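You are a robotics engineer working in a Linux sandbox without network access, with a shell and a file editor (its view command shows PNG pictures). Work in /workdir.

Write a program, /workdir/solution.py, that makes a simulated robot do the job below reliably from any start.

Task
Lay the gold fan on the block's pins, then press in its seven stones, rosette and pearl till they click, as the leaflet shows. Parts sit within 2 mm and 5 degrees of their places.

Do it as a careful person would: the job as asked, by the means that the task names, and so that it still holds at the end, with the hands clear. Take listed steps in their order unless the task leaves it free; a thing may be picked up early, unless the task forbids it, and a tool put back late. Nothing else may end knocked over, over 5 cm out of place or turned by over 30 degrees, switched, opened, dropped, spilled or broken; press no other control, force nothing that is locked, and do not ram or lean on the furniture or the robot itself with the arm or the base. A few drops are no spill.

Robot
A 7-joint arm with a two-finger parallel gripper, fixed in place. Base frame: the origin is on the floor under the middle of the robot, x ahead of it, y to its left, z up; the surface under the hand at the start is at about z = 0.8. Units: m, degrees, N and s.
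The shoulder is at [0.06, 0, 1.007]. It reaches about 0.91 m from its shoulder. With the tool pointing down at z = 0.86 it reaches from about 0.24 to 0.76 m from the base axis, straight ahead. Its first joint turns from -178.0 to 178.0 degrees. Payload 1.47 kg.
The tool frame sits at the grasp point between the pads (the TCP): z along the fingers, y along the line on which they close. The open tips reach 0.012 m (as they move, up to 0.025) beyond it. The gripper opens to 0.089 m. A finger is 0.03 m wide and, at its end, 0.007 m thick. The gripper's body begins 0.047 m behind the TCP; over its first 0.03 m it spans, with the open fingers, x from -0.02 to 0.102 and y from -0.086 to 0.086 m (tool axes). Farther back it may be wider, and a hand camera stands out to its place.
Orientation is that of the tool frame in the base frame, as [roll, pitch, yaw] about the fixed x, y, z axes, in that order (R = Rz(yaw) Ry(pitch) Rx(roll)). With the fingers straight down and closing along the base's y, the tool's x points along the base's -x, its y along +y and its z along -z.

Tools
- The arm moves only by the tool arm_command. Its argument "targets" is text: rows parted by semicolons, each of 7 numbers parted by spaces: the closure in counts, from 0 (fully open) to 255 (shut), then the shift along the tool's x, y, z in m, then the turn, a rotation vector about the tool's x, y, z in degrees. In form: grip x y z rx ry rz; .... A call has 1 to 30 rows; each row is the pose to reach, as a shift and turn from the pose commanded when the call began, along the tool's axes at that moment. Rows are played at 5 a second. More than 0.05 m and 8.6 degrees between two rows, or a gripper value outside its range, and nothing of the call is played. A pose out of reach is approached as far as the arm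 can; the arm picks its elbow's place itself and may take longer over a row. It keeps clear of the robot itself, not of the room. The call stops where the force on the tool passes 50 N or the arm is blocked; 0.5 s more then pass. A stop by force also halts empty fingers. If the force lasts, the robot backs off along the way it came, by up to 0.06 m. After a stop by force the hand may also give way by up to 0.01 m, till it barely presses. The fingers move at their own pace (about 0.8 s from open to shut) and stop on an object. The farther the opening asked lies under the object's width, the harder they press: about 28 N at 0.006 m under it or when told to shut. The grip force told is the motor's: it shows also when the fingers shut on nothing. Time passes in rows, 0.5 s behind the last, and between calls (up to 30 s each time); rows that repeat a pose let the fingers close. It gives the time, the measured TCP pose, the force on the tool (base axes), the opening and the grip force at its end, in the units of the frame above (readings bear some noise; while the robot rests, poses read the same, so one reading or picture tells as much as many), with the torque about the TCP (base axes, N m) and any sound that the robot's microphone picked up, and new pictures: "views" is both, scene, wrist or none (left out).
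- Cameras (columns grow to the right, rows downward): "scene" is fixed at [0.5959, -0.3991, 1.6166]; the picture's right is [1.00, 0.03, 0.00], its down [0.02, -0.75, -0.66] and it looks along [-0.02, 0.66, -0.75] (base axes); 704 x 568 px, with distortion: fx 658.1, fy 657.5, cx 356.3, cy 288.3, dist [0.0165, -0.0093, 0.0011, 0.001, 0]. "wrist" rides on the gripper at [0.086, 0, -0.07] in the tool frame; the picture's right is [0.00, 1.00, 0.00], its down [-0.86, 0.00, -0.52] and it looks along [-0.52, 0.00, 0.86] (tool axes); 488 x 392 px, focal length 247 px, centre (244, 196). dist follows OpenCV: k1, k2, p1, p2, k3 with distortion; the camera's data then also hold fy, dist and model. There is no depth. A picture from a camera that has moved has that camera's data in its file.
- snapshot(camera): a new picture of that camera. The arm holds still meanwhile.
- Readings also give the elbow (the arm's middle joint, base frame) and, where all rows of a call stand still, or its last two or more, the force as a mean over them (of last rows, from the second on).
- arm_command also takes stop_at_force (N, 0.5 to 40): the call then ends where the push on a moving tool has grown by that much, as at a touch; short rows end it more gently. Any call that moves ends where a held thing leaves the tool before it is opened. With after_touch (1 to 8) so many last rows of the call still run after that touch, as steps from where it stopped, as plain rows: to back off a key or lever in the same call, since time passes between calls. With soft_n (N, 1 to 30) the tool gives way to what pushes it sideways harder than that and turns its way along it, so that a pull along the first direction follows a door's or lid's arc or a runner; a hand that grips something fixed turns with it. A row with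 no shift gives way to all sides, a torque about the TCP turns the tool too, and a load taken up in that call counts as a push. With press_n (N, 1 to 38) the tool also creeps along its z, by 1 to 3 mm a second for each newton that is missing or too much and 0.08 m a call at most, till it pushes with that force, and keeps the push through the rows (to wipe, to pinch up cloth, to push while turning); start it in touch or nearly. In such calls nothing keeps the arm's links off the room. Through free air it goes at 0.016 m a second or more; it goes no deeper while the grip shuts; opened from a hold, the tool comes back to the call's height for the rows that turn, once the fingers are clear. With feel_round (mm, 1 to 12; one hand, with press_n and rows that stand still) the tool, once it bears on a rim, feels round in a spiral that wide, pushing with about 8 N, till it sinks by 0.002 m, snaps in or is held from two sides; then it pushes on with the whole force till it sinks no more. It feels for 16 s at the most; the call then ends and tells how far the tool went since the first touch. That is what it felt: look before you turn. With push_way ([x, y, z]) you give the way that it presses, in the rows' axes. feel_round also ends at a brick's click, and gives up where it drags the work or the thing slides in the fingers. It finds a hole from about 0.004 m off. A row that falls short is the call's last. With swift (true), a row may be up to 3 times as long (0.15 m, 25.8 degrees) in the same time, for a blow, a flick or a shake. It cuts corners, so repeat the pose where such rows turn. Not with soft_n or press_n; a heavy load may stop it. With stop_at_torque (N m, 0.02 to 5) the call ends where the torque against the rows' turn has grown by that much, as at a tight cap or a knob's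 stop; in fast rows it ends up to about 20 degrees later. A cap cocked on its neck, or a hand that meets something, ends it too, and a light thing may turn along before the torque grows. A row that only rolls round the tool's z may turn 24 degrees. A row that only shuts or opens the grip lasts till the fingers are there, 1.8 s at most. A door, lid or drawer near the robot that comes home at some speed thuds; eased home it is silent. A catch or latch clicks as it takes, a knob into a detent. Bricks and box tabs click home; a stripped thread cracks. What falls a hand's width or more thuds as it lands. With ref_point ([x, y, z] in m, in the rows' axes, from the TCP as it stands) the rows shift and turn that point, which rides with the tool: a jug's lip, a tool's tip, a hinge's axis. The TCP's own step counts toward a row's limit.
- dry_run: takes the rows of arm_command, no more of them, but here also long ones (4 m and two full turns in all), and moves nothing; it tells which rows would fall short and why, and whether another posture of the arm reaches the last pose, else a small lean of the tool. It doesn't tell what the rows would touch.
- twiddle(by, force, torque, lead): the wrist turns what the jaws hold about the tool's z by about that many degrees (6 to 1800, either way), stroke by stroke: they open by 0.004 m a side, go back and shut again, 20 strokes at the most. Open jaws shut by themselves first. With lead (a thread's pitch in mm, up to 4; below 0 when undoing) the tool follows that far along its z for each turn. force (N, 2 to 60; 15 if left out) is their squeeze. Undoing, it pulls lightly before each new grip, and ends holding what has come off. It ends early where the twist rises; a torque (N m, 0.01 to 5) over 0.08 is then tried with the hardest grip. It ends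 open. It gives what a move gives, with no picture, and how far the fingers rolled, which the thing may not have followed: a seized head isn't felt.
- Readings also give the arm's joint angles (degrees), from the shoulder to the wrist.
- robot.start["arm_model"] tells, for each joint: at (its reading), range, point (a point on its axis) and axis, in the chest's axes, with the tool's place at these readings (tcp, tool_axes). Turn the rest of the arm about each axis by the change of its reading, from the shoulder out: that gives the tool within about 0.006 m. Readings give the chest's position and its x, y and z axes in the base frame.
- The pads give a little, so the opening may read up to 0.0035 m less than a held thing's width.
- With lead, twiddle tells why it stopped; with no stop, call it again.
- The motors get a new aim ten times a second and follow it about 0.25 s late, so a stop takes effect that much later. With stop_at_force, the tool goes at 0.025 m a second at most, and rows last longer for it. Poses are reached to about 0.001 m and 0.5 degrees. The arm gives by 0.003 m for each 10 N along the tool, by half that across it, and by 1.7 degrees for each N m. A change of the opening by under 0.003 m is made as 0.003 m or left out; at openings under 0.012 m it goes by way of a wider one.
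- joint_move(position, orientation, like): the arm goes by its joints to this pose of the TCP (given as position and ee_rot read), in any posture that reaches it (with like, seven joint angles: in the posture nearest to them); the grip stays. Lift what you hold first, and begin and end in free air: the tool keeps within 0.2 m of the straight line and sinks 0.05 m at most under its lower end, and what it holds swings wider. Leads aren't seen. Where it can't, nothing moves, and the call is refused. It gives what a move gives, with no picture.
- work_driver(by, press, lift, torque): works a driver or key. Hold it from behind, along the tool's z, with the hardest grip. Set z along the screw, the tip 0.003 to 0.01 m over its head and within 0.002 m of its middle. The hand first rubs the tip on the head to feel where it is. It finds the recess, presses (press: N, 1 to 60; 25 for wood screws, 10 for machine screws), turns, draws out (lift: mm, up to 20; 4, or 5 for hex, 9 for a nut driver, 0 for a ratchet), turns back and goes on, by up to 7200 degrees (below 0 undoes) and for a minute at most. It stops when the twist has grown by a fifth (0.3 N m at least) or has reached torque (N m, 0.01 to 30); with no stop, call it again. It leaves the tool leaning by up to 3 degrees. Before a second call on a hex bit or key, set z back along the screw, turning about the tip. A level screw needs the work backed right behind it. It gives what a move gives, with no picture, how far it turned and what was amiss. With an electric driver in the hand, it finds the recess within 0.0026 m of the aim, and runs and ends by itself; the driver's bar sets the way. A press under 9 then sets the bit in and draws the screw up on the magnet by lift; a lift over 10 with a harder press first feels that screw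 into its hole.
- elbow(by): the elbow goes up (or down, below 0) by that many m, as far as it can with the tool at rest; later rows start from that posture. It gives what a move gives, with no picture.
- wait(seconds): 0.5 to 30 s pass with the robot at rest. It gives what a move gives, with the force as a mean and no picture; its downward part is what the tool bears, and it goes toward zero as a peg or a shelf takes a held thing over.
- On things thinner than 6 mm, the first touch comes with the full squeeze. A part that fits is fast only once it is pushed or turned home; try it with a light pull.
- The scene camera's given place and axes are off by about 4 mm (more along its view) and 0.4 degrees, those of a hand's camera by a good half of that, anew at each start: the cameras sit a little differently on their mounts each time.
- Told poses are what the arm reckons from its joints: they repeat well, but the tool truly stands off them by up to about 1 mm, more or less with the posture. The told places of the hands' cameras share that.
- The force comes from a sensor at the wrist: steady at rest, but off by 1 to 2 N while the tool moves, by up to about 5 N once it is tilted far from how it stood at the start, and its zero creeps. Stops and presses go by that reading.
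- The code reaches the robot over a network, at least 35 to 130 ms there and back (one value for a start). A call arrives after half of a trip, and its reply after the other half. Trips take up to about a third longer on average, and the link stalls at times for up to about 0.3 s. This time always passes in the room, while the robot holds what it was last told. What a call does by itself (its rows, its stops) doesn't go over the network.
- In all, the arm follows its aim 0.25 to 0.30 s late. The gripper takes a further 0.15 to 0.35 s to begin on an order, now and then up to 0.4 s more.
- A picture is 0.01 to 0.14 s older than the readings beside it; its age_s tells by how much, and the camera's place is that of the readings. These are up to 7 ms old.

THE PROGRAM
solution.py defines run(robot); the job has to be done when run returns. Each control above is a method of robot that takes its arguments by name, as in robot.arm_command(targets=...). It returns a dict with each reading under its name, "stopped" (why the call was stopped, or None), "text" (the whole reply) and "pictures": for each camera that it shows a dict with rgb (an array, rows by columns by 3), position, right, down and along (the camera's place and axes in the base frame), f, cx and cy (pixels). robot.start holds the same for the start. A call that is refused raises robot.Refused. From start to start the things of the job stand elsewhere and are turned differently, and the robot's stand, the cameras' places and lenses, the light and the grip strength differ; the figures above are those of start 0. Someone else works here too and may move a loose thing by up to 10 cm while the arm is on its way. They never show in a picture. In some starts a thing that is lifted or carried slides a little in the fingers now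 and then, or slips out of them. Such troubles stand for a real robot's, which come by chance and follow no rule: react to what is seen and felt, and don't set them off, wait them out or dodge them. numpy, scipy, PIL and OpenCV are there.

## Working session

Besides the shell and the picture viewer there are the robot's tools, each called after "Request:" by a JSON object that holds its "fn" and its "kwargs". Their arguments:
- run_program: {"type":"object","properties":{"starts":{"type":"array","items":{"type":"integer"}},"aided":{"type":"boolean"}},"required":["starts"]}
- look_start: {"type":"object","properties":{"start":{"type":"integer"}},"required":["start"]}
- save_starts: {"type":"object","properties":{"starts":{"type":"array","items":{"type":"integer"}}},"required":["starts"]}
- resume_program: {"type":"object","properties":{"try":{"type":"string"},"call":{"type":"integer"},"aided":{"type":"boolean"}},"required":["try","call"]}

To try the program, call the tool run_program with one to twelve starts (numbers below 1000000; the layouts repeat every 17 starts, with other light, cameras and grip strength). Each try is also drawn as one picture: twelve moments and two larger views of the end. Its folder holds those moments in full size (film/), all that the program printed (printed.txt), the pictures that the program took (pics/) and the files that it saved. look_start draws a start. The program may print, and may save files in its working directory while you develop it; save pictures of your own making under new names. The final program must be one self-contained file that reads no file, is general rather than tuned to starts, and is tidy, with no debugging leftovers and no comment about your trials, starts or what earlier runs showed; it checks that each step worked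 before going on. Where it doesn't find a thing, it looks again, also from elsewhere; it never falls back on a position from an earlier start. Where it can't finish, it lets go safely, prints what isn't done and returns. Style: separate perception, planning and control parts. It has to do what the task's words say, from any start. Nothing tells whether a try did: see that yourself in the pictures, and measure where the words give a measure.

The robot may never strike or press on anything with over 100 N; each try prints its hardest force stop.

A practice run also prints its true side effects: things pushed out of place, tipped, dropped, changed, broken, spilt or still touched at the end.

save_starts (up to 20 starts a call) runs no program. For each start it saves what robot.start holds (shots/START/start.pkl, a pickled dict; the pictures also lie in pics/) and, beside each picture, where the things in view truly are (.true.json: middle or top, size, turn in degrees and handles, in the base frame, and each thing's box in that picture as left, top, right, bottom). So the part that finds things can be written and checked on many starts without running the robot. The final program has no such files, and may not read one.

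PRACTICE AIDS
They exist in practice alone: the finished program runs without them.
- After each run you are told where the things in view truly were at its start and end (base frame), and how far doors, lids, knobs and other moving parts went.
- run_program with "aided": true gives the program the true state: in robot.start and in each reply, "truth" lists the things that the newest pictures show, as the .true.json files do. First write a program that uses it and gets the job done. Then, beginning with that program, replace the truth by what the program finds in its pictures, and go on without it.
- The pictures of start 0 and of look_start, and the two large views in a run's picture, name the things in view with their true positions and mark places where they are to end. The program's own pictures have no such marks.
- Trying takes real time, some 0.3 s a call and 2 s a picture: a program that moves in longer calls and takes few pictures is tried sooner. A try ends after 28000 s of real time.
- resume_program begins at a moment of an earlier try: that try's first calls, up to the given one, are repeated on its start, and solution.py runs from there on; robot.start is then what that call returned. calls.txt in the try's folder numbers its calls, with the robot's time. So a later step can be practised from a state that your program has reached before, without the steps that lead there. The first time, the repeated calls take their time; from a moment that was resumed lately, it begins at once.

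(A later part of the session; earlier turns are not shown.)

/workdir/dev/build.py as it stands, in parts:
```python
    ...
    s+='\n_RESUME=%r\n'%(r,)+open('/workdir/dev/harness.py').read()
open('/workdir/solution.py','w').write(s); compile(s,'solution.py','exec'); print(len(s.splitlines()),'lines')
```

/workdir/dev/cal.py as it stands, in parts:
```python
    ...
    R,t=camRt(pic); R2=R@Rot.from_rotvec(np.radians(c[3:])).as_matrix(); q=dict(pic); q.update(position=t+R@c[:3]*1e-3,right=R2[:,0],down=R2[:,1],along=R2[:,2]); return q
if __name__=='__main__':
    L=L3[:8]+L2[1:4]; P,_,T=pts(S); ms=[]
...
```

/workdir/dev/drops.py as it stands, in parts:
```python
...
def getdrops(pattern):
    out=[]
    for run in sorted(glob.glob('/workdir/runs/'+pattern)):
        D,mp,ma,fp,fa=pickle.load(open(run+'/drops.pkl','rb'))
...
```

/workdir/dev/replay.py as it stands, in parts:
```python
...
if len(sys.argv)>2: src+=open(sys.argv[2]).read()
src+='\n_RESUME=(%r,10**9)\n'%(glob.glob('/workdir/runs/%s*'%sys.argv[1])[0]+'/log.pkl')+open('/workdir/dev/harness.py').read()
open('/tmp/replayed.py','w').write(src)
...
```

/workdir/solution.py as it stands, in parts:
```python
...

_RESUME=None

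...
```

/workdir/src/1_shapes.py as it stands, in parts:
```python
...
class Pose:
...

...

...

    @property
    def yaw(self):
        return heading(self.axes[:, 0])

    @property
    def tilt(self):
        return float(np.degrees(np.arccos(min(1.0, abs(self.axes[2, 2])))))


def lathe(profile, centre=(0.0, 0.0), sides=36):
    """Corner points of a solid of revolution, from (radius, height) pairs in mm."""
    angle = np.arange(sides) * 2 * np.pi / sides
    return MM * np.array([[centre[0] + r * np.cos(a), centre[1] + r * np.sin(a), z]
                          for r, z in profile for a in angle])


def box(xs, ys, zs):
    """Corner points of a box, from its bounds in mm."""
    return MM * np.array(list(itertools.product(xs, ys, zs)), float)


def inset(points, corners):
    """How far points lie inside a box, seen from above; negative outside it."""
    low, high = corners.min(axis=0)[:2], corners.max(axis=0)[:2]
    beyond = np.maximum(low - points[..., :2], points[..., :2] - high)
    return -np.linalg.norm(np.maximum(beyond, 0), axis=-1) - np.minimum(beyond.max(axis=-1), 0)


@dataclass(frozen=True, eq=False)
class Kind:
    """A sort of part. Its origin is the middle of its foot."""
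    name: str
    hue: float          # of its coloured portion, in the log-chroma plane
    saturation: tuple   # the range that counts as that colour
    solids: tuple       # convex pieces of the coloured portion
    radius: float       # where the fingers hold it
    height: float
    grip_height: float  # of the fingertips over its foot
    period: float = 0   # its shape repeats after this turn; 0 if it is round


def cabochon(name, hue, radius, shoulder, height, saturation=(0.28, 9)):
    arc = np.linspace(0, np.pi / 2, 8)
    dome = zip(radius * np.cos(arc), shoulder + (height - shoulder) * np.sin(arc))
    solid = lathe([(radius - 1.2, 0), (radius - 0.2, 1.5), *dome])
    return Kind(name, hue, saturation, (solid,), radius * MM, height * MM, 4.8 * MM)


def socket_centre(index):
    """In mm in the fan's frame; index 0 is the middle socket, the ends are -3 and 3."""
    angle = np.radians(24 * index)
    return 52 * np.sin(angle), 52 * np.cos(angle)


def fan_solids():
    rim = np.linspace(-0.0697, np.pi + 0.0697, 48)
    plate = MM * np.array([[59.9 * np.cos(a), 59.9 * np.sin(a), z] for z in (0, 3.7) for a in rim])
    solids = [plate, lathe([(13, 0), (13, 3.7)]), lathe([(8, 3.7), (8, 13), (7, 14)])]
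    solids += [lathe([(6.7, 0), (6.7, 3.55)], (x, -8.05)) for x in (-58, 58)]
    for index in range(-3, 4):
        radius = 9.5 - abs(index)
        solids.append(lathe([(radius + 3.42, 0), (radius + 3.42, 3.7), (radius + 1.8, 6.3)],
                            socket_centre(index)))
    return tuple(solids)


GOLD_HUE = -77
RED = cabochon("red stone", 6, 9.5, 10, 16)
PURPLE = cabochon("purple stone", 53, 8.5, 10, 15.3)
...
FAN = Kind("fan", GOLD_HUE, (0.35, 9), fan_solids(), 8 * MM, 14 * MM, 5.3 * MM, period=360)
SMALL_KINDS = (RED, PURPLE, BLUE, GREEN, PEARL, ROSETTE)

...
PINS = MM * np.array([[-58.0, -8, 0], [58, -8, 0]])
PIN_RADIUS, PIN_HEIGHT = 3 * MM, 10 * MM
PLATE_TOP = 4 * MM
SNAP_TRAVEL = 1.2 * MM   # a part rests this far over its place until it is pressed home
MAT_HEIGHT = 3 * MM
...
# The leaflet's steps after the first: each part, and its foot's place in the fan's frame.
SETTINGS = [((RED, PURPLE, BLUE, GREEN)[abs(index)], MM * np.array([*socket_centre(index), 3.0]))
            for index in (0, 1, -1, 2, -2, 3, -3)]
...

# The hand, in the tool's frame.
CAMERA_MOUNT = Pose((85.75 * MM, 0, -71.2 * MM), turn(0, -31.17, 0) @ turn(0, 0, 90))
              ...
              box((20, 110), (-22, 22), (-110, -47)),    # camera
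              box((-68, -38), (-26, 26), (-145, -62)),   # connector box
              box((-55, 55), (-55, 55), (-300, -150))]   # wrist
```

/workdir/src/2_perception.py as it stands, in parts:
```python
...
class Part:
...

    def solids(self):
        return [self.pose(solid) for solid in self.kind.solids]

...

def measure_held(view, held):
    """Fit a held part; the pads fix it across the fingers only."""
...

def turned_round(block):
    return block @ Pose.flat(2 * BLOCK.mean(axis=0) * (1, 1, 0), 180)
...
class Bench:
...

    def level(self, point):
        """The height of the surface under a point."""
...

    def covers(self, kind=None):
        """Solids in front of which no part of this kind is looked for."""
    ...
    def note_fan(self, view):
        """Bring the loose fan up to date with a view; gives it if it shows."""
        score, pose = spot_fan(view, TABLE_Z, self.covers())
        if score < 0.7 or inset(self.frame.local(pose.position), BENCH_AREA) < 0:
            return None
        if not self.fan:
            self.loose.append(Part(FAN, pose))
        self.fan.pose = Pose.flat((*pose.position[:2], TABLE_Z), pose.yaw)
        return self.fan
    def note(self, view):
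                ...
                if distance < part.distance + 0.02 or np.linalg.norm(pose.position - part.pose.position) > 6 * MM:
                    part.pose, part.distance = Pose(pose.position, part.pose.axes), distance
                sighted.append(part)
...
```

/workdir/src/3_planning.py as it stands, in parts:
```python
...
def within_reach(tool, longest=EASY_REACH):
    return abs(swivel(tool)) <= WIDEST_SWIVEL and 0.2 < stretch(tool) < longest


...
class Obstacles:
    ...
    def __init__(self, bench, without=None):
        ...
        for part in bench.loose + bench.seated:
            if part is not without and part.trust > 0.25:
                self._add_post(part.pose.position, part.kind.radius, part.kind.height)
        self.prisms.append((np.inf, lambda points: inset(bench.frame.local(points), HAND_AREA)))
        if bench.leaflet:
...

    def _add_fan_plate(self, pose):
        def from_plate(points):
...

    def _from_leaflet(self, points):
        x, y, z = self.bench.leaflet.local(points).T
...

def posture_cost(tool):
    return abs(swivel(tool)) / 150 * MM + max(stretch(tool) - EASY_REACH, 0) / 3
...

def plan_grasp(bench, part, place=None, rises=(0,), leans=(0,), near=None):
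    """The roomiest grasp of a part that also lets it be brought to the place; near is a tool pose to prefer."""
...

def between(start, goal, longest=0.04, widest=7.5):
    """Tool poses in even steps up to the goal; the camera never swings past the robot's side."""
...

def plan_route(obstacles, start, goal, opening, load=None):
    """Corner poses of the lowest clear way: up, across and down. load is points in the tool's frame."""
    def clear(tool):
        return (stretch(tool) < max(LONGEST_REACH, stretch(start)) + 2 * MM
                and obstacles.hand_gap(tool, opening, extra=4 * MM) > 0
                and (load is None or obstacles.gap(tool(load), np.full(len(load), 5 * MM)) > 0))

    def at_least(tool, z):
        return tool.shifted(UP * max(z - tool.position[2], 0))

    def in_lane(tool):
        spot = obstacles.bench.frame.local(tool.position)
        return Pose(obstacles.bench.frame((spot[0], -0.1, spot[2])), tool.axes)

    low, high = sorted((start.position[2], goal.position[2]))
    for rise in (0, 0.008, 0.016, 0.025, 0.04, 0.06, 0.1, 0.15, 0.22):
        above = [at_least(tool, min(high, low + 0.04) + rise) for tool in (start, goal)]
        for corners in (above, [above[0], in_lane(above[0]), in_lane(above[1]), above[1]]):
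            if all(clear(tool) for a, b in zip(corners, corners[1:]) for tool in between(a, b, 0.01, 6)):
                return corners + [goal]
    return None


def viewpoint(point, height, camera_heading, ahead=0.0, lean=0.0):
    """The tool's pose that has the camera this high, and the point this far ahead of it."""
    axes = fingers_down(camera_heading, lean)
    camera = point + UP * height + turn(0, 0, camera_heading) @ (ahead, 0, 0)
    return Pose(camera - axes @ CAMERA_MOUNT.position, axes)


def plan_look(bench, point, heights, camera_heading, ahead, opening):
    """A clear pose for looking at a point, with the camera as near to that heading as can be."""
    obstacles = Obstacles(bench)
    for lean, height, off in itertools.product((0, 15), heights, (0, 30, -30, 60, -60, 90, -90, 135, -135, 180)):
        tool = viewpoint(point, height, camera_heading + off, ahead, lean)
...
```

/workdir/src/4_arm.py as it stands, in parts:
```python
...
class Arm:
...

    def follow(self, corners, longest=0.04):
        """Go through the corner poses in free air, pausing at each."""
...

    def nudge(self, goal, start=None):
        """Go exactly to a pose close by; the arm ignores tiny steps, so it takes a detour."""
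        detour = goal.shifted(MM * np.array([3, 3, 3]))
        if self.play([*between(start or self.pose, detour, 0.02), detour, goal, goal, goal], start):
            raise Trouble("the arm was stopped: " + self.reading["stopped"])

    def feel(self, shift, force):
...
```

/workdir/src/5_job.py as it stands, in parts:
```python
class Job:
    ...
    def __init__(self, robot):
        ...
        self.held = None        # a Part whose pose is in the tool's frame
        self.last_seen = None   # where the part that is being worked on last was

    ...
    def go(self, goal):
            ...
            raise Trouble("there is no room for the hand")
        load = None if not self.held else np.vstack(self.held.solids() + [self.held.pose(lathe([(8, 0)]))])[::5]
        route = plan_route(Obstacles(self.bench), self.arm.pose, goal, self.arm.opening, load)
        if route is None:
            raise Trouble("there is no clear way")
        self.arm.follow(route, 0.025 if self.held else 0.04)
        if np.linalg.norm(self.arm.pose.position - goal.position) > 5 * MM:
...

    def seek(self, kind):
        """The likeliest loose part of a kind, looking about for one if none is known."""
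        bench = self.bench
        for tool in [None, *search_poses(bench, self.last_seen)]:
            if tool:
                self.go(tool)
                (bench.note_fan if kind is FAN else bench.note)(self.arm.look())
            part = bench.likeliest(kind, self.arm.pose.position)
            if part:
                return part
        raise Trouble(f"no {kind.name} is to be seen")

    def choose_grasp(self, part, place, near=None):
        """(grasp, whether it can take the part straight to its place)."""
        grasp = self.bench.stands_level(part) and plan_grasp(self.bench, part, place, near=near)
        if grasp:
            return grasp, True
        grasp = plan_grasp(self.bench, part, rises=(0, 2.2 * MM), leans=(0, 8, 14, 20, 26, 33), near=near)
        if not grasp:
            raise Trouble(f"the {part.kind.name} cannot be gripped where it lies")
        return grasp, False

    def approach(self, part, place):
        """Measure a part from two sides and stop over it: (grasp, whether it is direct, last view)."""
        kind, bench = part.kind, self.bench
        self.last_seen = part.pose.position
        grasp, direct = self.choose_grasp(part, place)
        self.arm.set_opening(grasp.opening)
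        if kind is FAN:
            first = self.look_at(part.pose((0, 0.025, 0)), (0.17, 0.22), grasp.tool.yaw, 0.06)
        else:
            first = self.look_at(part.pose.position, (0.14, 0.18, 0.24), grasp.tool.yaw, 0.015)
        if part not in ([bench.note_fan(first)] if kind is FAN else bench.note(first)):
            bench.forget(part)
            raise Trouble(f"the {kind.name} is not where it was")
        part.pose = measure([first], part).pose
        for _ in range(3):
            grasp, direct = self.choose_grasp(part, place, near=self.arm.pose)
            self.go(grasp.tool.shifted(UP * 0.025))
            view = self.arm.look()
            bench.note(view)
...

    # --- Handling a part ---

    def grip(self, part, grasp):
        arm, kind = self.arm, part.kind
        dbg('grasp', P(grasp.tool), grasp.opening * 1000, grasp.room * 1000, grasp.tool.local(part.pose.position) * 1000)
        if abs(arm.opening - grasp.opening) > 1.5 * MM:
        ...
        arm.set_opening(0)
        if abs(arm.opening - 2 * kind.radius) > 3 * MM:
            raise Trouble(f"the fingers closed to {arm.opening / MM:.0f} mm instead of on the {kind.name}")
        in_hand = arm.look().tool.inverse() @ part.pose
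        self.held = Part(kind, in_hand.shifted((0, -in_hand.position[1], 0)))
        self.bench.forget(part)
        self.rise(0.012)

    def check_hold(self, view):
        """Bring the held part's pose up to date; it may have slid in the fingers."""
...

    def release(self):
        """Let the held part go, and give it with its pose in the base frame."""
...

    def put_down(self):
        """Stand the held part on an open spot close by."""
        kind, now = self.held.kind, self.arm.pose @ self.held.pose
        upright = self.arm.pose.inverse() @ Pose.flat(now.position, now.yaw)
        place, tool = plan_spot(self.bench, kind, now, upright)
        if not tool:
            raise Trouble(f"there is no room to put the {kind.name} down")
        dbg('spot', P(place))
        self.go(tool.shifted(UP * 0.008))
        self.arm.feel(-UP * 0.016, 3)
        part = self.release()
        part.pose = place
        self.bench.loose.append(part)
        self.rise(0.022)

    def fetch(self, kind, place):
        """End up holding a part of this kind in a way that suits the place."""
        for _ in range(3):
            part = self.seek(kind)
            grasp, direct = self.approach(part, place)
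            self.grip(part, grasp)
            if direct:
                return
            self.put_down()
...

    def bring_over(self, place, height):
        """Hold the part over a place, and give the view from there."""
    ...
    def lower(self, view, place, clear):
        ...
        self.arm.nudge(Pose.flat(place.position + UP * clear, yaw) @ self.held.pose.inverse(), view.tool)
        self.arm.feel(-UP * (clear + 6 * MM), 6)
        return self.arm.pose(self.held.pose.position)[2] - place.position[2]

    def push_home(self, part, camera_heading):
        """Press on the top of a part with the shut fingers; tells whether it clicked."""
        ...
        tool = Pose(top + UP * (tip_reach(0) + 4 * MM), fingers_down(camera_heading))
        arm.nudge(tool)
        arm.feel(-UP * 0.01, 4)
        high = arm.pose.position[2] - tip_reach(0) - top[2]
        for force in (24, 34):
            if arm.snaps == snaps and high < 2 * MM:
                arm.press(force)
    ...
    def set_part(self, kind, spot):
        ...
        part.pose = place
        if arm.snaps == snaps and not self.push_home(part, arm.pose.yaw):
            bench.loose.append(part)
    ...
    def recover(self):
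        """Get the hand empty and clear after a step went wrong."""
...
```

```bash
cd /workdir; cp -r src dev/src_v1; python3 - <<'EOF'
def sub(s,old,new):
    assert s.count(old)==1,(s.count(old),old)
    return s.replace(old,new)
def between(s,a,b,new):
    i=s.index(a); j=s.index(b,i)
    return s[:i]+new+s[j:]

# ---------------- shapes
p='src/1_shapes.py'; s=open(p).read()
s=sub(s,"return float(np.degrees(np.arccos(min(1.0, abs(self.axes[2, 2])))))","return float(np.degrees(np.arccos(np.clip(self.axes[2, 2], -1, 1))))")
s=between(s,"@dataclass(frozen=True, eq=False)\nclass Kind","def fan_solids",'''@dataclass(frozen=True, eq=False)
class Kind:
    """A sort of part. Its origin is the middle of its foot."""
    name: str
    hue: float          # of its coloured portion, in the log-chroma plane
    saturation: tuple   # the range that counts as that colour
    solids: tuple       # convex pieces of the coloured portion
    body: np.ndarray    # points that bound the whole part
    radius: float       # where the fingers hold it
    height: float
    grip_height: float  # of the point on its axis that the pads are to cover
    period: float = 0   # its shape repeats after this turn; 0 if it is round


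def cabochon(name, hue, radius, height, saturation=(0.28, 9), fringe=0.2):
    """A domed stone, from sizes in mm; its colour ends by the fringe short of its edge."""
    arc, side = np.linspace(0, np.pi / 2, 8), radius - fringe
    dome = zip(side * np.cos(arc), height - 0.86 * radius * (1 - np.sin(arc)))
    solid = lathe([(side - 0.9, 0), (side, 0.9), *dome])
    body = lathe([(radius, 0), (radius, height)], sides=12)
    return Kind(name, hue, saturation, (solid,), body, radius * MM, height * MM, 7.8 * MM)


# The fan's sockets, from end to end: centre and radius in mm in the fan's frame.
SOCKETS = [((52 * np.sin(np.radians(24 * index)), 52 * np.cos(np.radians(24 * index))), 9.5 - abs(index))
           for index in range(-3, 4)]
PLATE_TOP, RIM_TOP = 4 * MM, 6.3 * MM


def beyond_plate(points):
    """How far points in the fan's frame lie beside its plate."""
    return np.maximum(np.linalg.norm(points[..., :2], axis=-1) - 65 * MM, -15 * MM - points[..., 1])


def beyond_sockets(points):
    """How far points in the fan's frame lie beside the nearest socket's hollow."""
    return np.min([np.linalg.norm(points[..., :2] - np.multiply(centre, MM), axis=-1) - radius * MM
                   for centre, radius in SOCKETS], axis=0)


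''')
s=between(s,"    for index in range(-3, 4):\n        radius = 9.5","SMALL_KINDS",'''    solids += [lathe([(radius + 3.42, 0), (radius + 3.42, 3.7), (radius + 1.8, 6.3)], centre)
               for centre, radius in SOCKETS]
    return tuple(solids)


def fan_underside():
    disc = lathe([(radius, 0) for radius in range(8, 65, 8)], sides=48)
    return disc[beyond_plate(disc) < 0]


GOLD_HUE = -77
RED = cabochon("red stone", 6, 9.5, 16)
PURPLE = cabochon("purple stone", 53, 8.5, 15.3)
BLUE = cabochon("blue stone", 113, 7.5, 14.7)
GREEN = cabochon("green stone", -149, 6.5, 14)
PEARL = cabochon("pearl", 10, 7, 13.4, saturation=(0.065, 0.3), fringe=0)
ROSETTE = Kind("rosette", GOLD_HUE, (0.2, 9), (lathe([(8.3, 9), (8.3, 12)]),),
               lathe([(16, 0), (8, 0), (16, 9), (8.3, 12)], sides=16), 16 * MM, 12 * MM, 5 * MM, period=30)
FAN = Kind("fan", GOLD_HUE, (0.35, 9), fan_solids(), fan_underside(), 8 * MM, 14 * MM, 8.3 * MM, period=360)
''')
s=sub(s,"PIN_RADIUS, PIN_HEIGHT = 3 * MM, 10 * MM\nPLATE_TOP = 4 * MM\n","PIN_RADIUS, PIN_HEIGHT = 3 * MM, 10 * MM\n")
s=between(s,"SETTINGS = [","# The hand",'''ROSETTE_SEAT, PEARL_SEAT = 7.8 * MM, 16.9 * MM
SETTINGS = [((RED, PURPLE, BLUE, GREEN)[abs(index)], MM * np.array([*SOCKETS[3 + index][0], 3.0]))
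            for index in (0, 1, -1, 2, -2, 3, -3)]
SETTINGS += [(ROSETTE, UP * ROSETTE_SEAT), (PEARL, UP * PEARL_SEAT)]

''')
s=sub(s,"(-145, -62)","(-145, -77)")
open(p,'w').write(s)

# ---------------- perception
p='src/2_perception.py'; s=open(p).read()
s=between(s,"    def solids(self):","def measure_held",'''    @property
    def grip_point(self):
        return self.pose(UP * self.kind.grip_height)

    def solids(self):
        return [self.pose(solid) for solid in self.kind.solids]

    def body(self):
        return self.pose(self.kind.body)


def resting(part, level, tilt=0.0, direction=0.0):
    """The part's pose if it rests on that level with its top tipped in that direction."""
    axes = turn(0, 0, direction) @ turn(0, tilt, 0)
    tipped = Part(part.kind, Pose(part.grip_point - axes @ UP * part.kind.grip_height, axes))
    return tipped.pose.shifted(UP * (level - tipped.body()[:, 2].min()))


def measure_stone(views, part, level):
    """A stone may stand upright, on its head or lie on its side."""
    def fit_as(tilt, direction=0.0):
        height = 1 if len(views) > 1 else 0
        freedom = (height, 3, 3, 10, 0, 0) if tilt == 90 else (3, 3, height, 0, 0, 0)
        fit = fit_part(views, part.kind, resting(part, level, tilt, direction), freedom)
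        afloat = Part(part.kind, fit.pose).body()[:, 2].min() - level
        return fit.support - min((afloat / (6 * MM)) ** 2, 0.25) - (0.08 if tilt else 0), fit

    options = [fit_as(0)]
    if options[0][0] < 0.75:
        options += [fit_as(180)] + [fit_as(90, direction) for direction in range(0, 360, 30)]
    return max(options, key=lambda option: option[0])[1]


def measure_rosette(views, part, level):
    """The rosette may lie flat or lean on something."""
    fit = fit_part(views, ROSETTE, resting(part, level), (3, 3, 1 if len(views) > 1 else 0, 0, 0, 0))
    if fit.support < 0.55:
        leaning = max((fit_part(views, ROSETTE, resting(part, level, 22, direction), (3, 3, 4, 10, 10, 0))
                       for direction in range(0, 360, 45)), key=lambda other: other.support)
        if leaning.support > fit.support + 0.12 and leaning.pose.tilt > 12:
            return leaning
    fit.pose = Pose.flat(fit.pose.position, petal_yaw(views[-1], fit.pose))
    return fit


def measure_fan(views, part, level):
    """The fan may lie flat or lean on something."""
    fit = fit_fan(views, part.pose, (4, 4, 1, 1, 1, 3))
    if fit.support < 0.8:
        free = [fit_fan(views, part.pose.varied((0, 0, 0, *tip, 0)), (8, 8, 10, 10, 10, 5))
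                for tip in itertools.product((-12, 0, 12), repeat=2)]
        fit = max([fit, *free], key=lambda other: other.support)
    return fit


def measure(views, part, level):
    """Fit a loose part to close views, the first of them from above; level is that of the surface under it."""
    fit = {FAN: measure_fan, ROSETTE: measure_rosette}.get(part.kind, measure_stone)(views, part, level)
    afloat = Part(part.kind, fit.pose).body()[:, 2].min() - level
    if afloat < 3.5 * MM and not 3 < fit.pose.tilt < 60:
        fit.pose.position[2] -= fit.pose.position[2] - level if part.kind is FAN else afloat
    return fit


''')
s=between(s,"def measure_held","def turned_round",'''def measure_held(view, held, turned):
    """Fit a held part; the pads fix it across the fingers only. turned says that it may have turned in them."""
    guess = view.tool @ held.pose
    if held.kind is FAN:
        return fit_fan([view], guess, (3, 3, 2, 3, 3, 3))
    fit = fit_part([view], held.kind, Pose.flat(guess.position, view.tool.yaw), (1.0, 0.3, 0.6, 0, 0, 0))
    twist = wrap(petal_yaw(view, fit.pose) - guess.yaw, 30) if turned and held.kind is ROSETTE else 0
    fit.pose = Pose(fit.pose.position, turn(0, 0, twist) @ guess.axes)
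    return fit


''')
s=between(s,"    def level(self, point):","    def covers",'''    def level(self, points):
        """The height of the surface under points."""
        z = TABLE_Z
        for pose, solid in ((self.mat, MAT), (self.block, BLOCK)):
            if pose:
                z = np.where(inset(pose.local(points), solid) > 0, pose.position[2], z)
        if self.seated:
            flat = self.fan.pose.local(points)
            capped = any(part.kind is ROSETTE for part in self.seated)
            hub_radius, hub_top = (ROSETTE.radius, PEARL_SEAT) if capped else (FAN.radius, ROSETTE_SEAT)
            z = z + np.select([np.linalg.norm(flat[..., :2], axis=-1) < hub_radius,
                               np.abs(beyond_sockets(flat) - 1.8 * MM) < 1.2 * MM, beyond_plate(flat) < 0],
                              [hub_top + SNAP_TRAVEL, RIM_TOP, PLATE_TOP])
        return z

    def surface_of(self, view, pixel, height):
        """The level of what stands under a pixel, which shows a point this high over it."""
        on_block = np.array([PEARL_SEAT + SNAP_TRAVEL, ROSETTE_SEAT + SNAP_TRAVEL, PLATE_TOP, 0])
        for z in (*(self.block.position[2] + on_block), TABLE_Z + MAT_HEIGHT):
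            if self.level(view.on_level(pixel, z + height)) >= z - MM:
                return z
        return TABLE_Z

    def stands_level(self, part):
        """Whether the part stands upright rather than propped on an edge."""
        foot = part.pose.position
        core, sole = (self.level(foot + lathe([(radius, 0)], sides=12)) for radius in (2, part.kind.radius / MM - 1.5))
        return part.pose.tilt < 8 and abs(foot[2] - core.min()) < 2 * MM and sole.max() < core.min() + MM

''')
s=sub(s,"part.pose, part.distance = Pose(pose.position, part.pose.axes), distance","part.pose, part.distance = pose, distance")
s=sub(s,'''        score, pose = spot_fan(view, TABLE_Z, self.covers())
        if score < 0.7''','''        score, pose = spot_fan(view, TABLE_Z, self.covers())
        if pose and inset(self.block.local(pose.position), BLOCK) > -0.05:
            score, pose = max((score, pose), spot_fan(view, self.block.position[2], self.covers()),
                              key=lambda pair: pair[0])
        if score < 0.7''')
s=sub(s,"self.fan.pose = Pose.flat((*pose.position[:2], TABLE_Z), pose.yaw)","self.fan.pose = pose")
open(p,'w').write(s)

# ---------------- planning
p='src/3_planning.py'; s=open(p).read()
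s=sub(s,'''    return abs(swivel(tool)) <= WIDEST_SWIVEL and 0.2 < stretch(tool) < longest
''','''    """A hand that leans has to point outwards, so that the wrist stays on the robot's side."""
    lean = 180 - tool.tilt
    return abs(swivel(tool)) <= WIDEST_SWIVEL - 1.5 * lean and 0.2 < stretch(tool) < longest
''')
s=sub(s,'''            if part is not without and part.trust > 0.25:
                self._add_post(part.pose.position, part.kind.radius, part.kind.height)
''','''            if part is not without and part.trust > 0.25:
                self._add_part(part)
''')
s=between(s,"    def _add_fan_plate","    def _from_leaflet",'''    def _add_part(self, part):
        if part.kind is FAN or part.pose.tilt < 8:
            self._add_post(part.pose.position, part.kind.radius, part.kind.height)
        else:
            body = part.body() - part.grip_point
            self._add_post(part.grip_point, np.linalg.norm(body[:, :2], axis=1).max(), body[:, 2].max())

    def _add_fan_plate(self, pose):
        def from_plate(points):
            local = pose.local(points)
            over = 4 * (local[:, 2] - PLATE_TOP) if pose.tilt > 1 else -np.inf
            return np.maximum(beyond_plate(local), over)

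        self.prisms.append((pose(FAN.body)[:, 2].max() + PLATE_TOP, from_plate))
        self.prisms.append((pose.position[2] + RIM_TOP, lambda points: beyond_sockets(pose.local(points)) - 3 * MM))

''')
s=between(s,"@dataclass\nclass Grasp","def posture_cost",'''@dataclass
class Grasp:
    tool: Pose
    opening: float   # on the way in
    direct: bool     # it can take the part straight to its place


AMPLE_ROOM = 6 * MM
RELEASE_SPARE = 6 * MM
GRIP_DEPTH = 3 * MM     # of the fingertips beyond the grip point
CARRY_HEIGHT = 21 * MM  # just clears the loose parts


def holding_pose(part, camera_heading, offset, depth, lean):
    """The tool's pose that has the part's grip point offset along the pads' width."""
    axes = fingers_down(camera_heading, lean)
    return Pose(part.grip_point - axes @ (offset, 0, tip_reach(2 * part.kind.radius) - depth), axes)


@functools.lru_cache(maxsize=8)
def leaning_hand(opening):
    """The leans at which a part may be set down, the way up at each, and how low the hand reaches."""
    leans = np.arange(-32, 61)
    ups = np.array([fingers_down(0, lean)[2] for lean in leans])
    points, margins = hand_points(opening)
    return leans, ups, (points @ ups.T - margins[:, None]).min(axis=0) - 0.3 * MM


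def plan_stance(held):
    """How to set a held part down as near upright as the hand allows.

    Gives its tilt then, and the surface under it as a pose in the tool's frame.
    """
    leans, ups, hand_floor = leaning_hand(2 * held.kind.radius + RELEASE_SPARE)
    part_floor = (held.body() @ ups.T).min(axis=0)
    fall = np.maximum(part_floor - hand_floor, 0)
    tilts = np.degrees(np.arccos(np.clip(ups @ held.pose.axes[:, 2], -1, 1)))
    best = np.argmin(tilts + 5 * fall / MM + 0.02 * np.abs(leans))
    ground = held.grip_point + ups[best] * (part_floor[best] - fall[best] - held.grip_point @ ups[best])
    return tilts[best], Pose(ground, fingers_down(0, leans[best]).T)


def grasp_options(part, depths, leans):
    """(cost, tool pose, grip) of the ways to hold a part, the cheapest first; equal grips suit a place alike."""
    kind, tipped = part.kind, 15 < part.pose.tilt < 165
    if kind is FAN:   # pads that face the plate keep it from drooping
        turns = [(part.pose.yaw + angle, abs(wrap(angle, 180)) / 20 * MM) for angle in range(0, 360, 10)]
    elif tipped:
        turns = [(heading(part.pose.axes[:, 2]) + angle, 0) for angle in range(0, 360, 180 if kind is ROSETTE else 90)]
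    else:   # the rosette wants each pad on two petals
        turns = [(part.pose.yaw + angle, 0) for angle in range(0, 360, int(kind.period) or 6)]
    options = []
    for offset, depth, lean in itertools.product(MM * np.array([0, 5, -5, 8, -8, 10.5, -10.5]), depths, leans):
        grip_cost = offset ** 2 / (40 * MM) + max(GRIP_DEPTH - depth, 0) ** 2 / (1.5 * MM) + abs(lean) / 4 * MM
        for camera_heading, cost in turns:
            tool = holding_pose(part, camera_heading, offset, depth, lean)
            if part.pose.tilt > 15:
                cost += plan_stance(Part(kind, tool.inverse() @ part.pose))[0] / 2 * MM
            options.append((cost + grip_cost, tool, (camera_heading if kind is FAN else 0, offset, depth, lean)))
    return sorted(options, key=lambda option: option[0])


''')
s=between(s,"def plan_grasp","def between",'''def best_grasp(obstacles, part, place, depths, leans, near):
    """The roomiest grasp of a part that also lets it be brought to the place, if there is one."""
    width = 2 * part.kind.radius
    best, best_merit, at_place = None, -0.5, {}
    for cost, tool, grip in grasp_options(part, depths, leans):
        if AMPLE_ROOM - cost <= best_merit:
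            break
        cost += posture_cost(tool) + (1 * MM if near and abs(wrap(tool.yaw - near.yaw)) > 4 else 0)
        if AMPLE_ROOM - cost <= best_merit or not (within_reach(tool) and within_reach(tool.shifted(UP * 0.05))):
            continue
        if obstacles.hand_gap(tool, width) < 0:
            continue
        gaps = [(obstacles.hand_gap(tool, width + spare), spare) for spare in (12 * MM, 8 * MM, 5 * MM)]
        room, spare = max((min(gap + MM, spare / 2) if gap > 0 else -1, spare) for gap, spare in gaps)
        if place and room - cost > best_merit:
            if grip not in at_place:
                at_place[grip] = plan_seat(obstacles, part.kind, place, tool.inverse() @ part.pose, 3 * MM)[0]
            room = min(room, at_place[grip] + 2 * MM)
        if room - cost > best_merit:
            best, best_merit = Grasp(tool, width + spare, bool(place)), room - cost
    return best


def plan_grasp(bench, part, place, near=None):
    """A grasp that suits the place or, failing that, one to move the part to a better spot.

    near is a tool pose to prefer.
    """
    obstacles, grasp = Obstacles(bench, without=part), None
    if bench.stands_level(part):
        upright = Pose(place.position + UP * 0.05, fingers_down(bearing(place.position)))
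        leans = (0,) if stretch(upright) < LONGEST_REACH else (0, 4, 8, 12)
        grasp = best_grasp(obstacles, part, place, (GRIP_DEPTH,), leans, near)
    leans = (0, 8, 14, 20, 26, 33) + ((-6, -12, -20) if part.pose.tilt > 15 else ())
    return grasp or best_grasp(obstacles, part, None, MM * np.array([3, 4.5, 2, 0.8]), leans, near)


def plan_put_down(bench, held, tool):
    """The tool's pose that sets the held part on the nearest level, open spot, or None."""
    obstacles, stance = Obstacles(bench), plan_stance(held)[1]
    sole = stance.local(held.body()) * (1.3, 1.3, 0)
    footprint = np.vstack([sole, lathe([(radius, 0) for radius in (0, 12, 22, 32, 42)], sides=16)]) + UP * MM
    spots = bench.frame(filled(SPARE_AREA, (10, 10, 1)))
    for spot in spots[np.argsort(np.linalg.norm((spots - tool(held.grip_point))[:, :2], axis=1))]:
        place = Pose.flat((*spot[:2], bench.level(spot)), tool.yaw)
        points, farther = place(footprint), place.position + UP * 0.1 + unit(spot - SHOULDER) * 0.01
        if (place.position[2] < bench.block.position[2] and inset(bench.frame.local(points), SPARE_AREA).min() > 0
                and within_reach(Pose(farther, fingers_down(bearing(spot))))
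                and (held.kind is FAN or np.ptp(bench.level(place(sole * 1.5))) == 0)
                and obstacles.gap(points, np.zeros(len(points))) > 0):
            goal = plan_seat(obstacles, held.kind, place, stance)[1]
            if goal:
                return goal
    return None


''')
s=between(s,"def plan_route","def viewpoint",'''def plan_route(obstacles, start, goal, opening, load=None):
    """Waypoints of a clear way, which climbs over what stands in it; a repeated one is a pause.

    A load (points in the tool's frame) is carried low and slowly, so that it stays put if it slips out.
    """
    def clear(tool):
        return (obstacles.hand_gap(tool, opening, extra=4 * MM) > 0
                and (load is None or obstacles.gap(tool(load), np.full(len(load), 5 * MM)) > 0))

    def lift_needed(tool):
        least = 0 if load is None else max(TABLE_Z + CARRY_HEIGHT - tool(load)[:, 2].min(), 0)
        lifts = least + MM * np.array([0, 3, 6, 9, 13, 18, 24, 32, 45, 60, 80, 110, 150, 210])
        return next((lift for lift in lifts if clear(tool.shifted(UP * lift))), 1.0)

    def in_lane(tool):
        spot = obstacles.bench.frame.local(tool.position)
        return Pose(obstacles.bench.frame((spot[0], -0.1, spot[2])), tool.axes)

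    low, high = sorted((start.position[2], goal.position[2]))
    step = (12 if load is None else 4) * MM
    ends = [Pose((*tool.position[:2], max(tool.position[2], min(high, low + 0.04)) if load is None else low), tool.axes)
            for tool in (start, goal)]
    for corners in (ends, [ends[0], *map(in_lane, ends), ends[1]]):
        line = corners[:1] + [tool for a, b in zip(corners, corners[1:]) for tool in between(a, b, step, 2.5)]
        index = np.arange(len(line))
        ramp = 0.7 * step * np.maximum(np.abs(index[:, None] - index) - 3, 0)
        lifts = (np.array([lift_needed(tool) for tool in line]) - ramp).max(axis=1)
        line = [tool.shifted(UP * lift) for tool, lift in zip(line, lifts)]
        if max(map(stretch, line)) < max(LONGEST_REACH, stretch(start)) + 2 * MM:
            return [line[0], *line[:-1:3], line[-1], line[-1], goal]
    return None


''')
open(p,'w').write(s)

# ---------------- arm
p='src/4_arm.py'; s=open(p).read()
s=between(s,"    def follow","    def nudge",'''    def follow(self, waypoints, longest=0.045):
        """Go through the waypoints in free air."""
        rows = [row for a, b in zip([self.pose, *waypoints], waypoints) for row in between(a, b, longest)]
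        rows.append(rows[-1])
        for chunk in np.array_split(np.array(rows), -(-len(rows) // 23)):
            self.move(chunk)

    def move(self, poses, start=None):
        if self.play(poses, start):
            raise Trouble("the arm " + self.reading["stopped"].split(";")[0])

''')
s=sub(s,'''        if self.play([*between(start or self.pose, detour, 0.02), detour, goal, goal, goal], start):
            raise Trouble("the arm was stopped: " + self.reading["stopped"])
''','''        self.move([*between(start or self.pose, detour, 0.02), detour, goal, goal, goal], start)
''')
open(p,'w').write(s)

# ---------------- job
p='src/5_job.py'; s=open(p).read()
s=sub(s,'''        self.last_seen = None ''','''        self.held_width = 0.0   # the opening when it was gripped
        self.last_seen = None ''')
s=between(s,"        load = None if not self.held","        if route is None",'''        route = plan_route(Obstacles(self.bench), self.arm.pose, goal, self.arm.opening, self.held and self.held.body())
''')
s=sub(s,"self.arm.follow(route, 0.025 if self.held else 0.04)","self.arm.follow(route, 0.02 if self.held else 0.045)")
s=between(s,"    def seek","    # --- Handling",'''    def seek(self, kind):
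        """The likeliest loose part of a kind, after looking about if one is missing."""
        bench = self.bench
        wanted = 1 if kind is FAN else [k for k, _ in SETTINGS[len(bench.seated) - 1:]].count(kind)
        for tool in search_poses(bench, self.last_seen):
            if sum(part.kind is kind for part in bench.loose) >= wanted:
                break
            self.go(tool)
            (bench.note_fan if kind is FAN else bench.note)(self.arm.look())
        part = bench.likeliest(kind, self.arm.pose.position)
        if not part:
            raise Trouble(f"no {kind.name} is to be seen")
        return part

    def approach(self, part, place):
        """Measure a part from two sides, stop over it and give the grasp."""
        kind, bench, arm = part.kind, self.bench, self.arm
        self.last_seen = part.pose.position
        grasp = plan_grasp(bench, part, place)
        camera_heading = grasp.tool.yaw if grasp else bearing(part.pose.position)
        arm.set_opening(grasp.opening if grasp else 2 * kind.radius)
        if kind is FAN:
            views = [self.look_at(part.pose((0, 0.025, 0)), (0.17, 0.22), camera_heading, 0.06)]
        else:
            views = [self.look_at(part.pose.position, (0.14, 0.18, 0.24), camera_heading, 0.015)]
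        shows = part in ([bench.note_fan(views[0])] if kind is FAN else bench.note(views[0]))
        for _ in range(4):
            fit = shows and measure(views, part, bench.level(part.grip_point))
            if not fit or min(fit.shares) < 0.3:
                bench.forget(part)
                raise Trouble(f"the {kind.name} is not where it was")
            dbg(kind.name, len(views), P(fit.pose), fit.support, fit.count, 'level', bench.level(fit.pose.position) * 1000)
            part.pose = fit.pose
            grasp = plan_grasp(bench, part, place, near=arm.pose)
            if not grasp:
                part.trust = 0.3
                raise Trouble(f"the {kind.name} cannot be gripped where it lies")
            if len(views) > 1 and Pose(axes=arm.pose.axes.T @ grasp.tool.axes).angle < 20:
                break
            self.go(grasp.tool.shifted(UP * 0.025))
            views[1:] = [arm.look()]
            bench.note(views[1])
            part.pose = fit.pose
        return grasp

''')
s=sub(s,"dbg('grasp', P(grasp.tool), grasp.opening * 1000, grasp.room * 1000, grasp.tool.local(part.pose.position) * 1000)","dbg('grasp', P(grasp.tool), grasp.opening * 1000, grasp.direct, grasp.tool.local(part.grip_point) * 1000)")
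s=sub(s,"if abs(arm.opening - 2 * kind.radius) > 3 * MM:","if abs(arm.opening - 2 * kind.radius) > 4 * MM:")
s=sub(s,'''        in_hand = arm.look().tool.inverse() @ part.pose
        self.held = Part(kind, in_hand.shifted((0, -in_hand.position[1], 0)))
''','''        tool = arm.look().tool
        centred = part.pose.shifted(-tool.axes[:, 1] * tool.local(part.grip_point)[1])
        self.held, self.held_width = Part(kind, tool.inverse() @ centred), arm.opening
''')
s=between(s,"    def check_hold","    def release",'''    @property
    def slipped(self):
        return self.held and self.arm.opening < self.held.kind.radius

    def check_hold(self, view):
        """Bring the held part's pose up to date; it may have slid in the fingers."""
        if self.slipped:
            raise Trouble(f"the {self.held.kind.name} has slipped out")
        fit = measure_held(view, self.held, turned=abs(self.arm.opening - self.held_width) > 0.25 * MM)
        dbg('held', self.held.pose.position * 1000, '->', view.tool.local(fit.pose.position) * 1000, fit.pose.tilt, fit.support, fit.count)
        if fit.support > 0.45:
            self.held.pose = view.tool.inverse() @ fit.pose

''')
s=between(s,"    def put_down","    def bring_over",'''    def put_down(self):
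        """Stand the held part on an open spot close by."""
        goal = plan_put_down(self.bench, self.held, self.arm.pose)
        dbg('spot', goal and P(goal), plan_stance(self.held)[0])
        self.go(goal and goal.shifted(UP * 0.008))
        self.arm.feel(-UP * 0.016, 3)
        part = self.release()
        part.pose = resting(part, self.bench.level(part.grip_point), direction=part.pose.yaw)
        self.bench.loose.append(part)
        self.rise(0.022)

    def fetch(self, kind, place):
        """End up holding a part of this kind in a way that suits the place."""
        for _ in range(4):
            part = self.seek(kind)
            grasp = self.approach(part, place)
            self.grip(part, grasp)
            if grasp.direct:
                return
            self.put_down()
        raise Trouble(f"the {kind.name} could not be taken up well")

''')
s=sub(s,'''        self.arm.feel(-UP * (clear + 6 * MM), 6)
''','''        self.arm.feel(-UP * (clear + 6 * MM), 6)
        if self.slipped:
            raise Trouble(f"the {self.held.kind.name} has slipped out")
''')
s=between(s,"    def push_home","        arm.nudge(tool)",'''    def push_home(self, part):
        """Press on the top of a part with the shut fingers; tells whether it clicked."""
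        arm, snaps = self.arm, self.arm.snaps
        self.rise(0.016)
        arm.set_opening(0)
        top, tip = part.pose(UP * (part.kind.height + SNAP_TRAVEL)), UP * tip_reach(0)
        tool = Pose(top + UP * 4 * MM - arm.pose.axes @ tip, arm.pose.axes)
''')
s=sub(s,"high = arm.pose.position[2] - tip_reach(0) - top[2]","high = arm.pose(tip)[2] - top[2]")
s=sub(s,"arm.snaps == snaps and high < 2 * MM:","arm.snaps == snaps and -3 * MM < high < 2 * MM:")
s=sub(s,"self.push_home(part, arm.pose.yaw)","self.push_home(part)")
s=sub(s,'''        if self.held and self.arm.opening < self.held.kind.radius:
''','''        if self.slipped:
''')
open(p,'w').write(s)
p='src/1_shapes.py'; s=open(p).read()
s=sub(s,'''

def lathe''','''
    @property
    def angle(self):
        return float(np.degrees(Rotation.from_matrix(self.axes).magnitude()))


def lathe''')
open(p,'w').write(s)
EOF
python3 dev/build.py; grep -n "def search_poses" -A14 src/3_planning.py
```

```text
1645 lines
337:def search_poses(bench, around):
338-    """Looks for a missing part: round the point where it last was, then all over from both sides."""
339-    poses = [] if around is None else [
340-        plan_look(bench, around, (0.24, 0.3), bearing(around) + side, 0.05, FULL_OPENING / 2) for side in (90, -90)]
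341-    poses += survey_poses(bench.frame)
342-    poses += [along_bench(bench.frame, spot, 0.22, side=-1)
343-              for spot in ((0.46, -0.1), (0.3, -0.1), (0.14, -0.1), (0.0, 0.05), (-0.05, -0.1))]
344-    obstacles = Obstacles(bench)
345-    return [tool for tool in poses
346-            if tool and within_reach(tool) and obstacles.hand_gap(tool, FULL_OPENING, extra=8 * MM) > 0]
347-
348-
349-def sweep_poses(start):
350-    """High looks all round the robot's front, the nearest first."""
351-    for outwards in sorted(range(-120, 121, 30), key=lambda angle: abs(angle - bearing(start))):
```

```bash
cd /workdir; python3 - <<'EOF'
p='src/2_perception.py'; s=open(p).read()
def sub(s,old,new):
    assert s.count(old)==1,(s.count(old),old)
    return s.replace(old,new)
s=sub(s,'''    afloat = Part(part.kind, fit.pose).body()[:, 2].min() - level
    if afloat < 3.5 * MM and not 3 < fit.pose.tilt < 60:
        fit.pose.position[2] -= fit.pose.position[2] - level if part.kind is FAN else afloat
''','''    afloat = Part(part.kind, fit.pose).bottom - level
    if afloat < 3.5 * MM and not 3 < fit.pose.tilt < 60:
        fit.pose = fit.pose.shifted(-UP * afloat)
''')
s=sub(s,"afloat = Part(part.kind, fit.pose).body()[:, 2].min() - level","afloat = Part(part.kind, fit.pose).bottom - level")
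s=sub(s,'''    def solids(self):
        return [self.pose''','''    @property
    def bottom(self):
        return self.pose.position[2] if self.pose.tilt <= 3 else self.body()[:, 2].min()

    def solids(self):
        return [self.pose''')
s=sub(s,"level - tipped.body()[:, 2].min()","level - tipped.bottom")
open(p,'w').write(s)
EOF
cat > dev/capture.py <<'EOF'
"""replays each run through its own solution.py and keeps what measure / measure_held saw"""
import sys,glob,pickle,io,contextlib,numpy as np
out=[]
for run in sorted(glob.glob('/workdir/runs/'+sys.argv[1])):
    src=open(run+'/solution.py').read().replace('_RESUME=None','_RESUME=(%r,10**9)'%(run+'/log.pkl'))
    g={'__name__':'x'}; exec(compile(src,'s','exec'),g)
    init=g['View'].__init__
    def ini(s,p,*a,init=init): init(s,p,*a); s.pic=p
    g['View'].__init__=ini
    def raw(v): return (v.pic,v.opening,v.camera.position,v.camera.axes)
    m=g['measure']; mh=g['measure_held']
    def meas(views,part,*a,m=m):
        f=m(views,part,*a)
        if len(views)==2: out.append(dict(run=run[-11:],what='loose',kind=part.kind.name,views=[raw(v) for v in views],guess=part.pose.position.copy(),res=f.pose.position.copy(),axes=f.pose.axes,support=f.support))
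        return f
    def meash(view,held,*a,mh=mh,**k):
        f=mh(view,held,*a,**k); out.append(dict(run=run[-11:],what='held',kind=held.kind.name,views=[raw(view)],guess=held.pose.position.copy(),axes=held.pose.axes,res=view.tool.local(f.pose.position),support=f.support)); return f
    g['measure']=meas; g['measure_held']=meash
    with contextlib.redirect_stdout(io.StringIO()):
        try: g['run'](None)
        except SystemExit as e: print(e)
pickle.dump(out,open(sys.argv[2],'wb')); print(len(out))
EOF
(python3 dev/capture.py '019_start[12]*' /tmp/cap1.pkl & python3 dev/capture.py '019_start3*' /tmp/cap2.pkl; python3 dev/capture.py '018_start[12][09234]' /tmp/cap3.pkl; wait) 2>&1 | tail
```

```text
83
169
87
```

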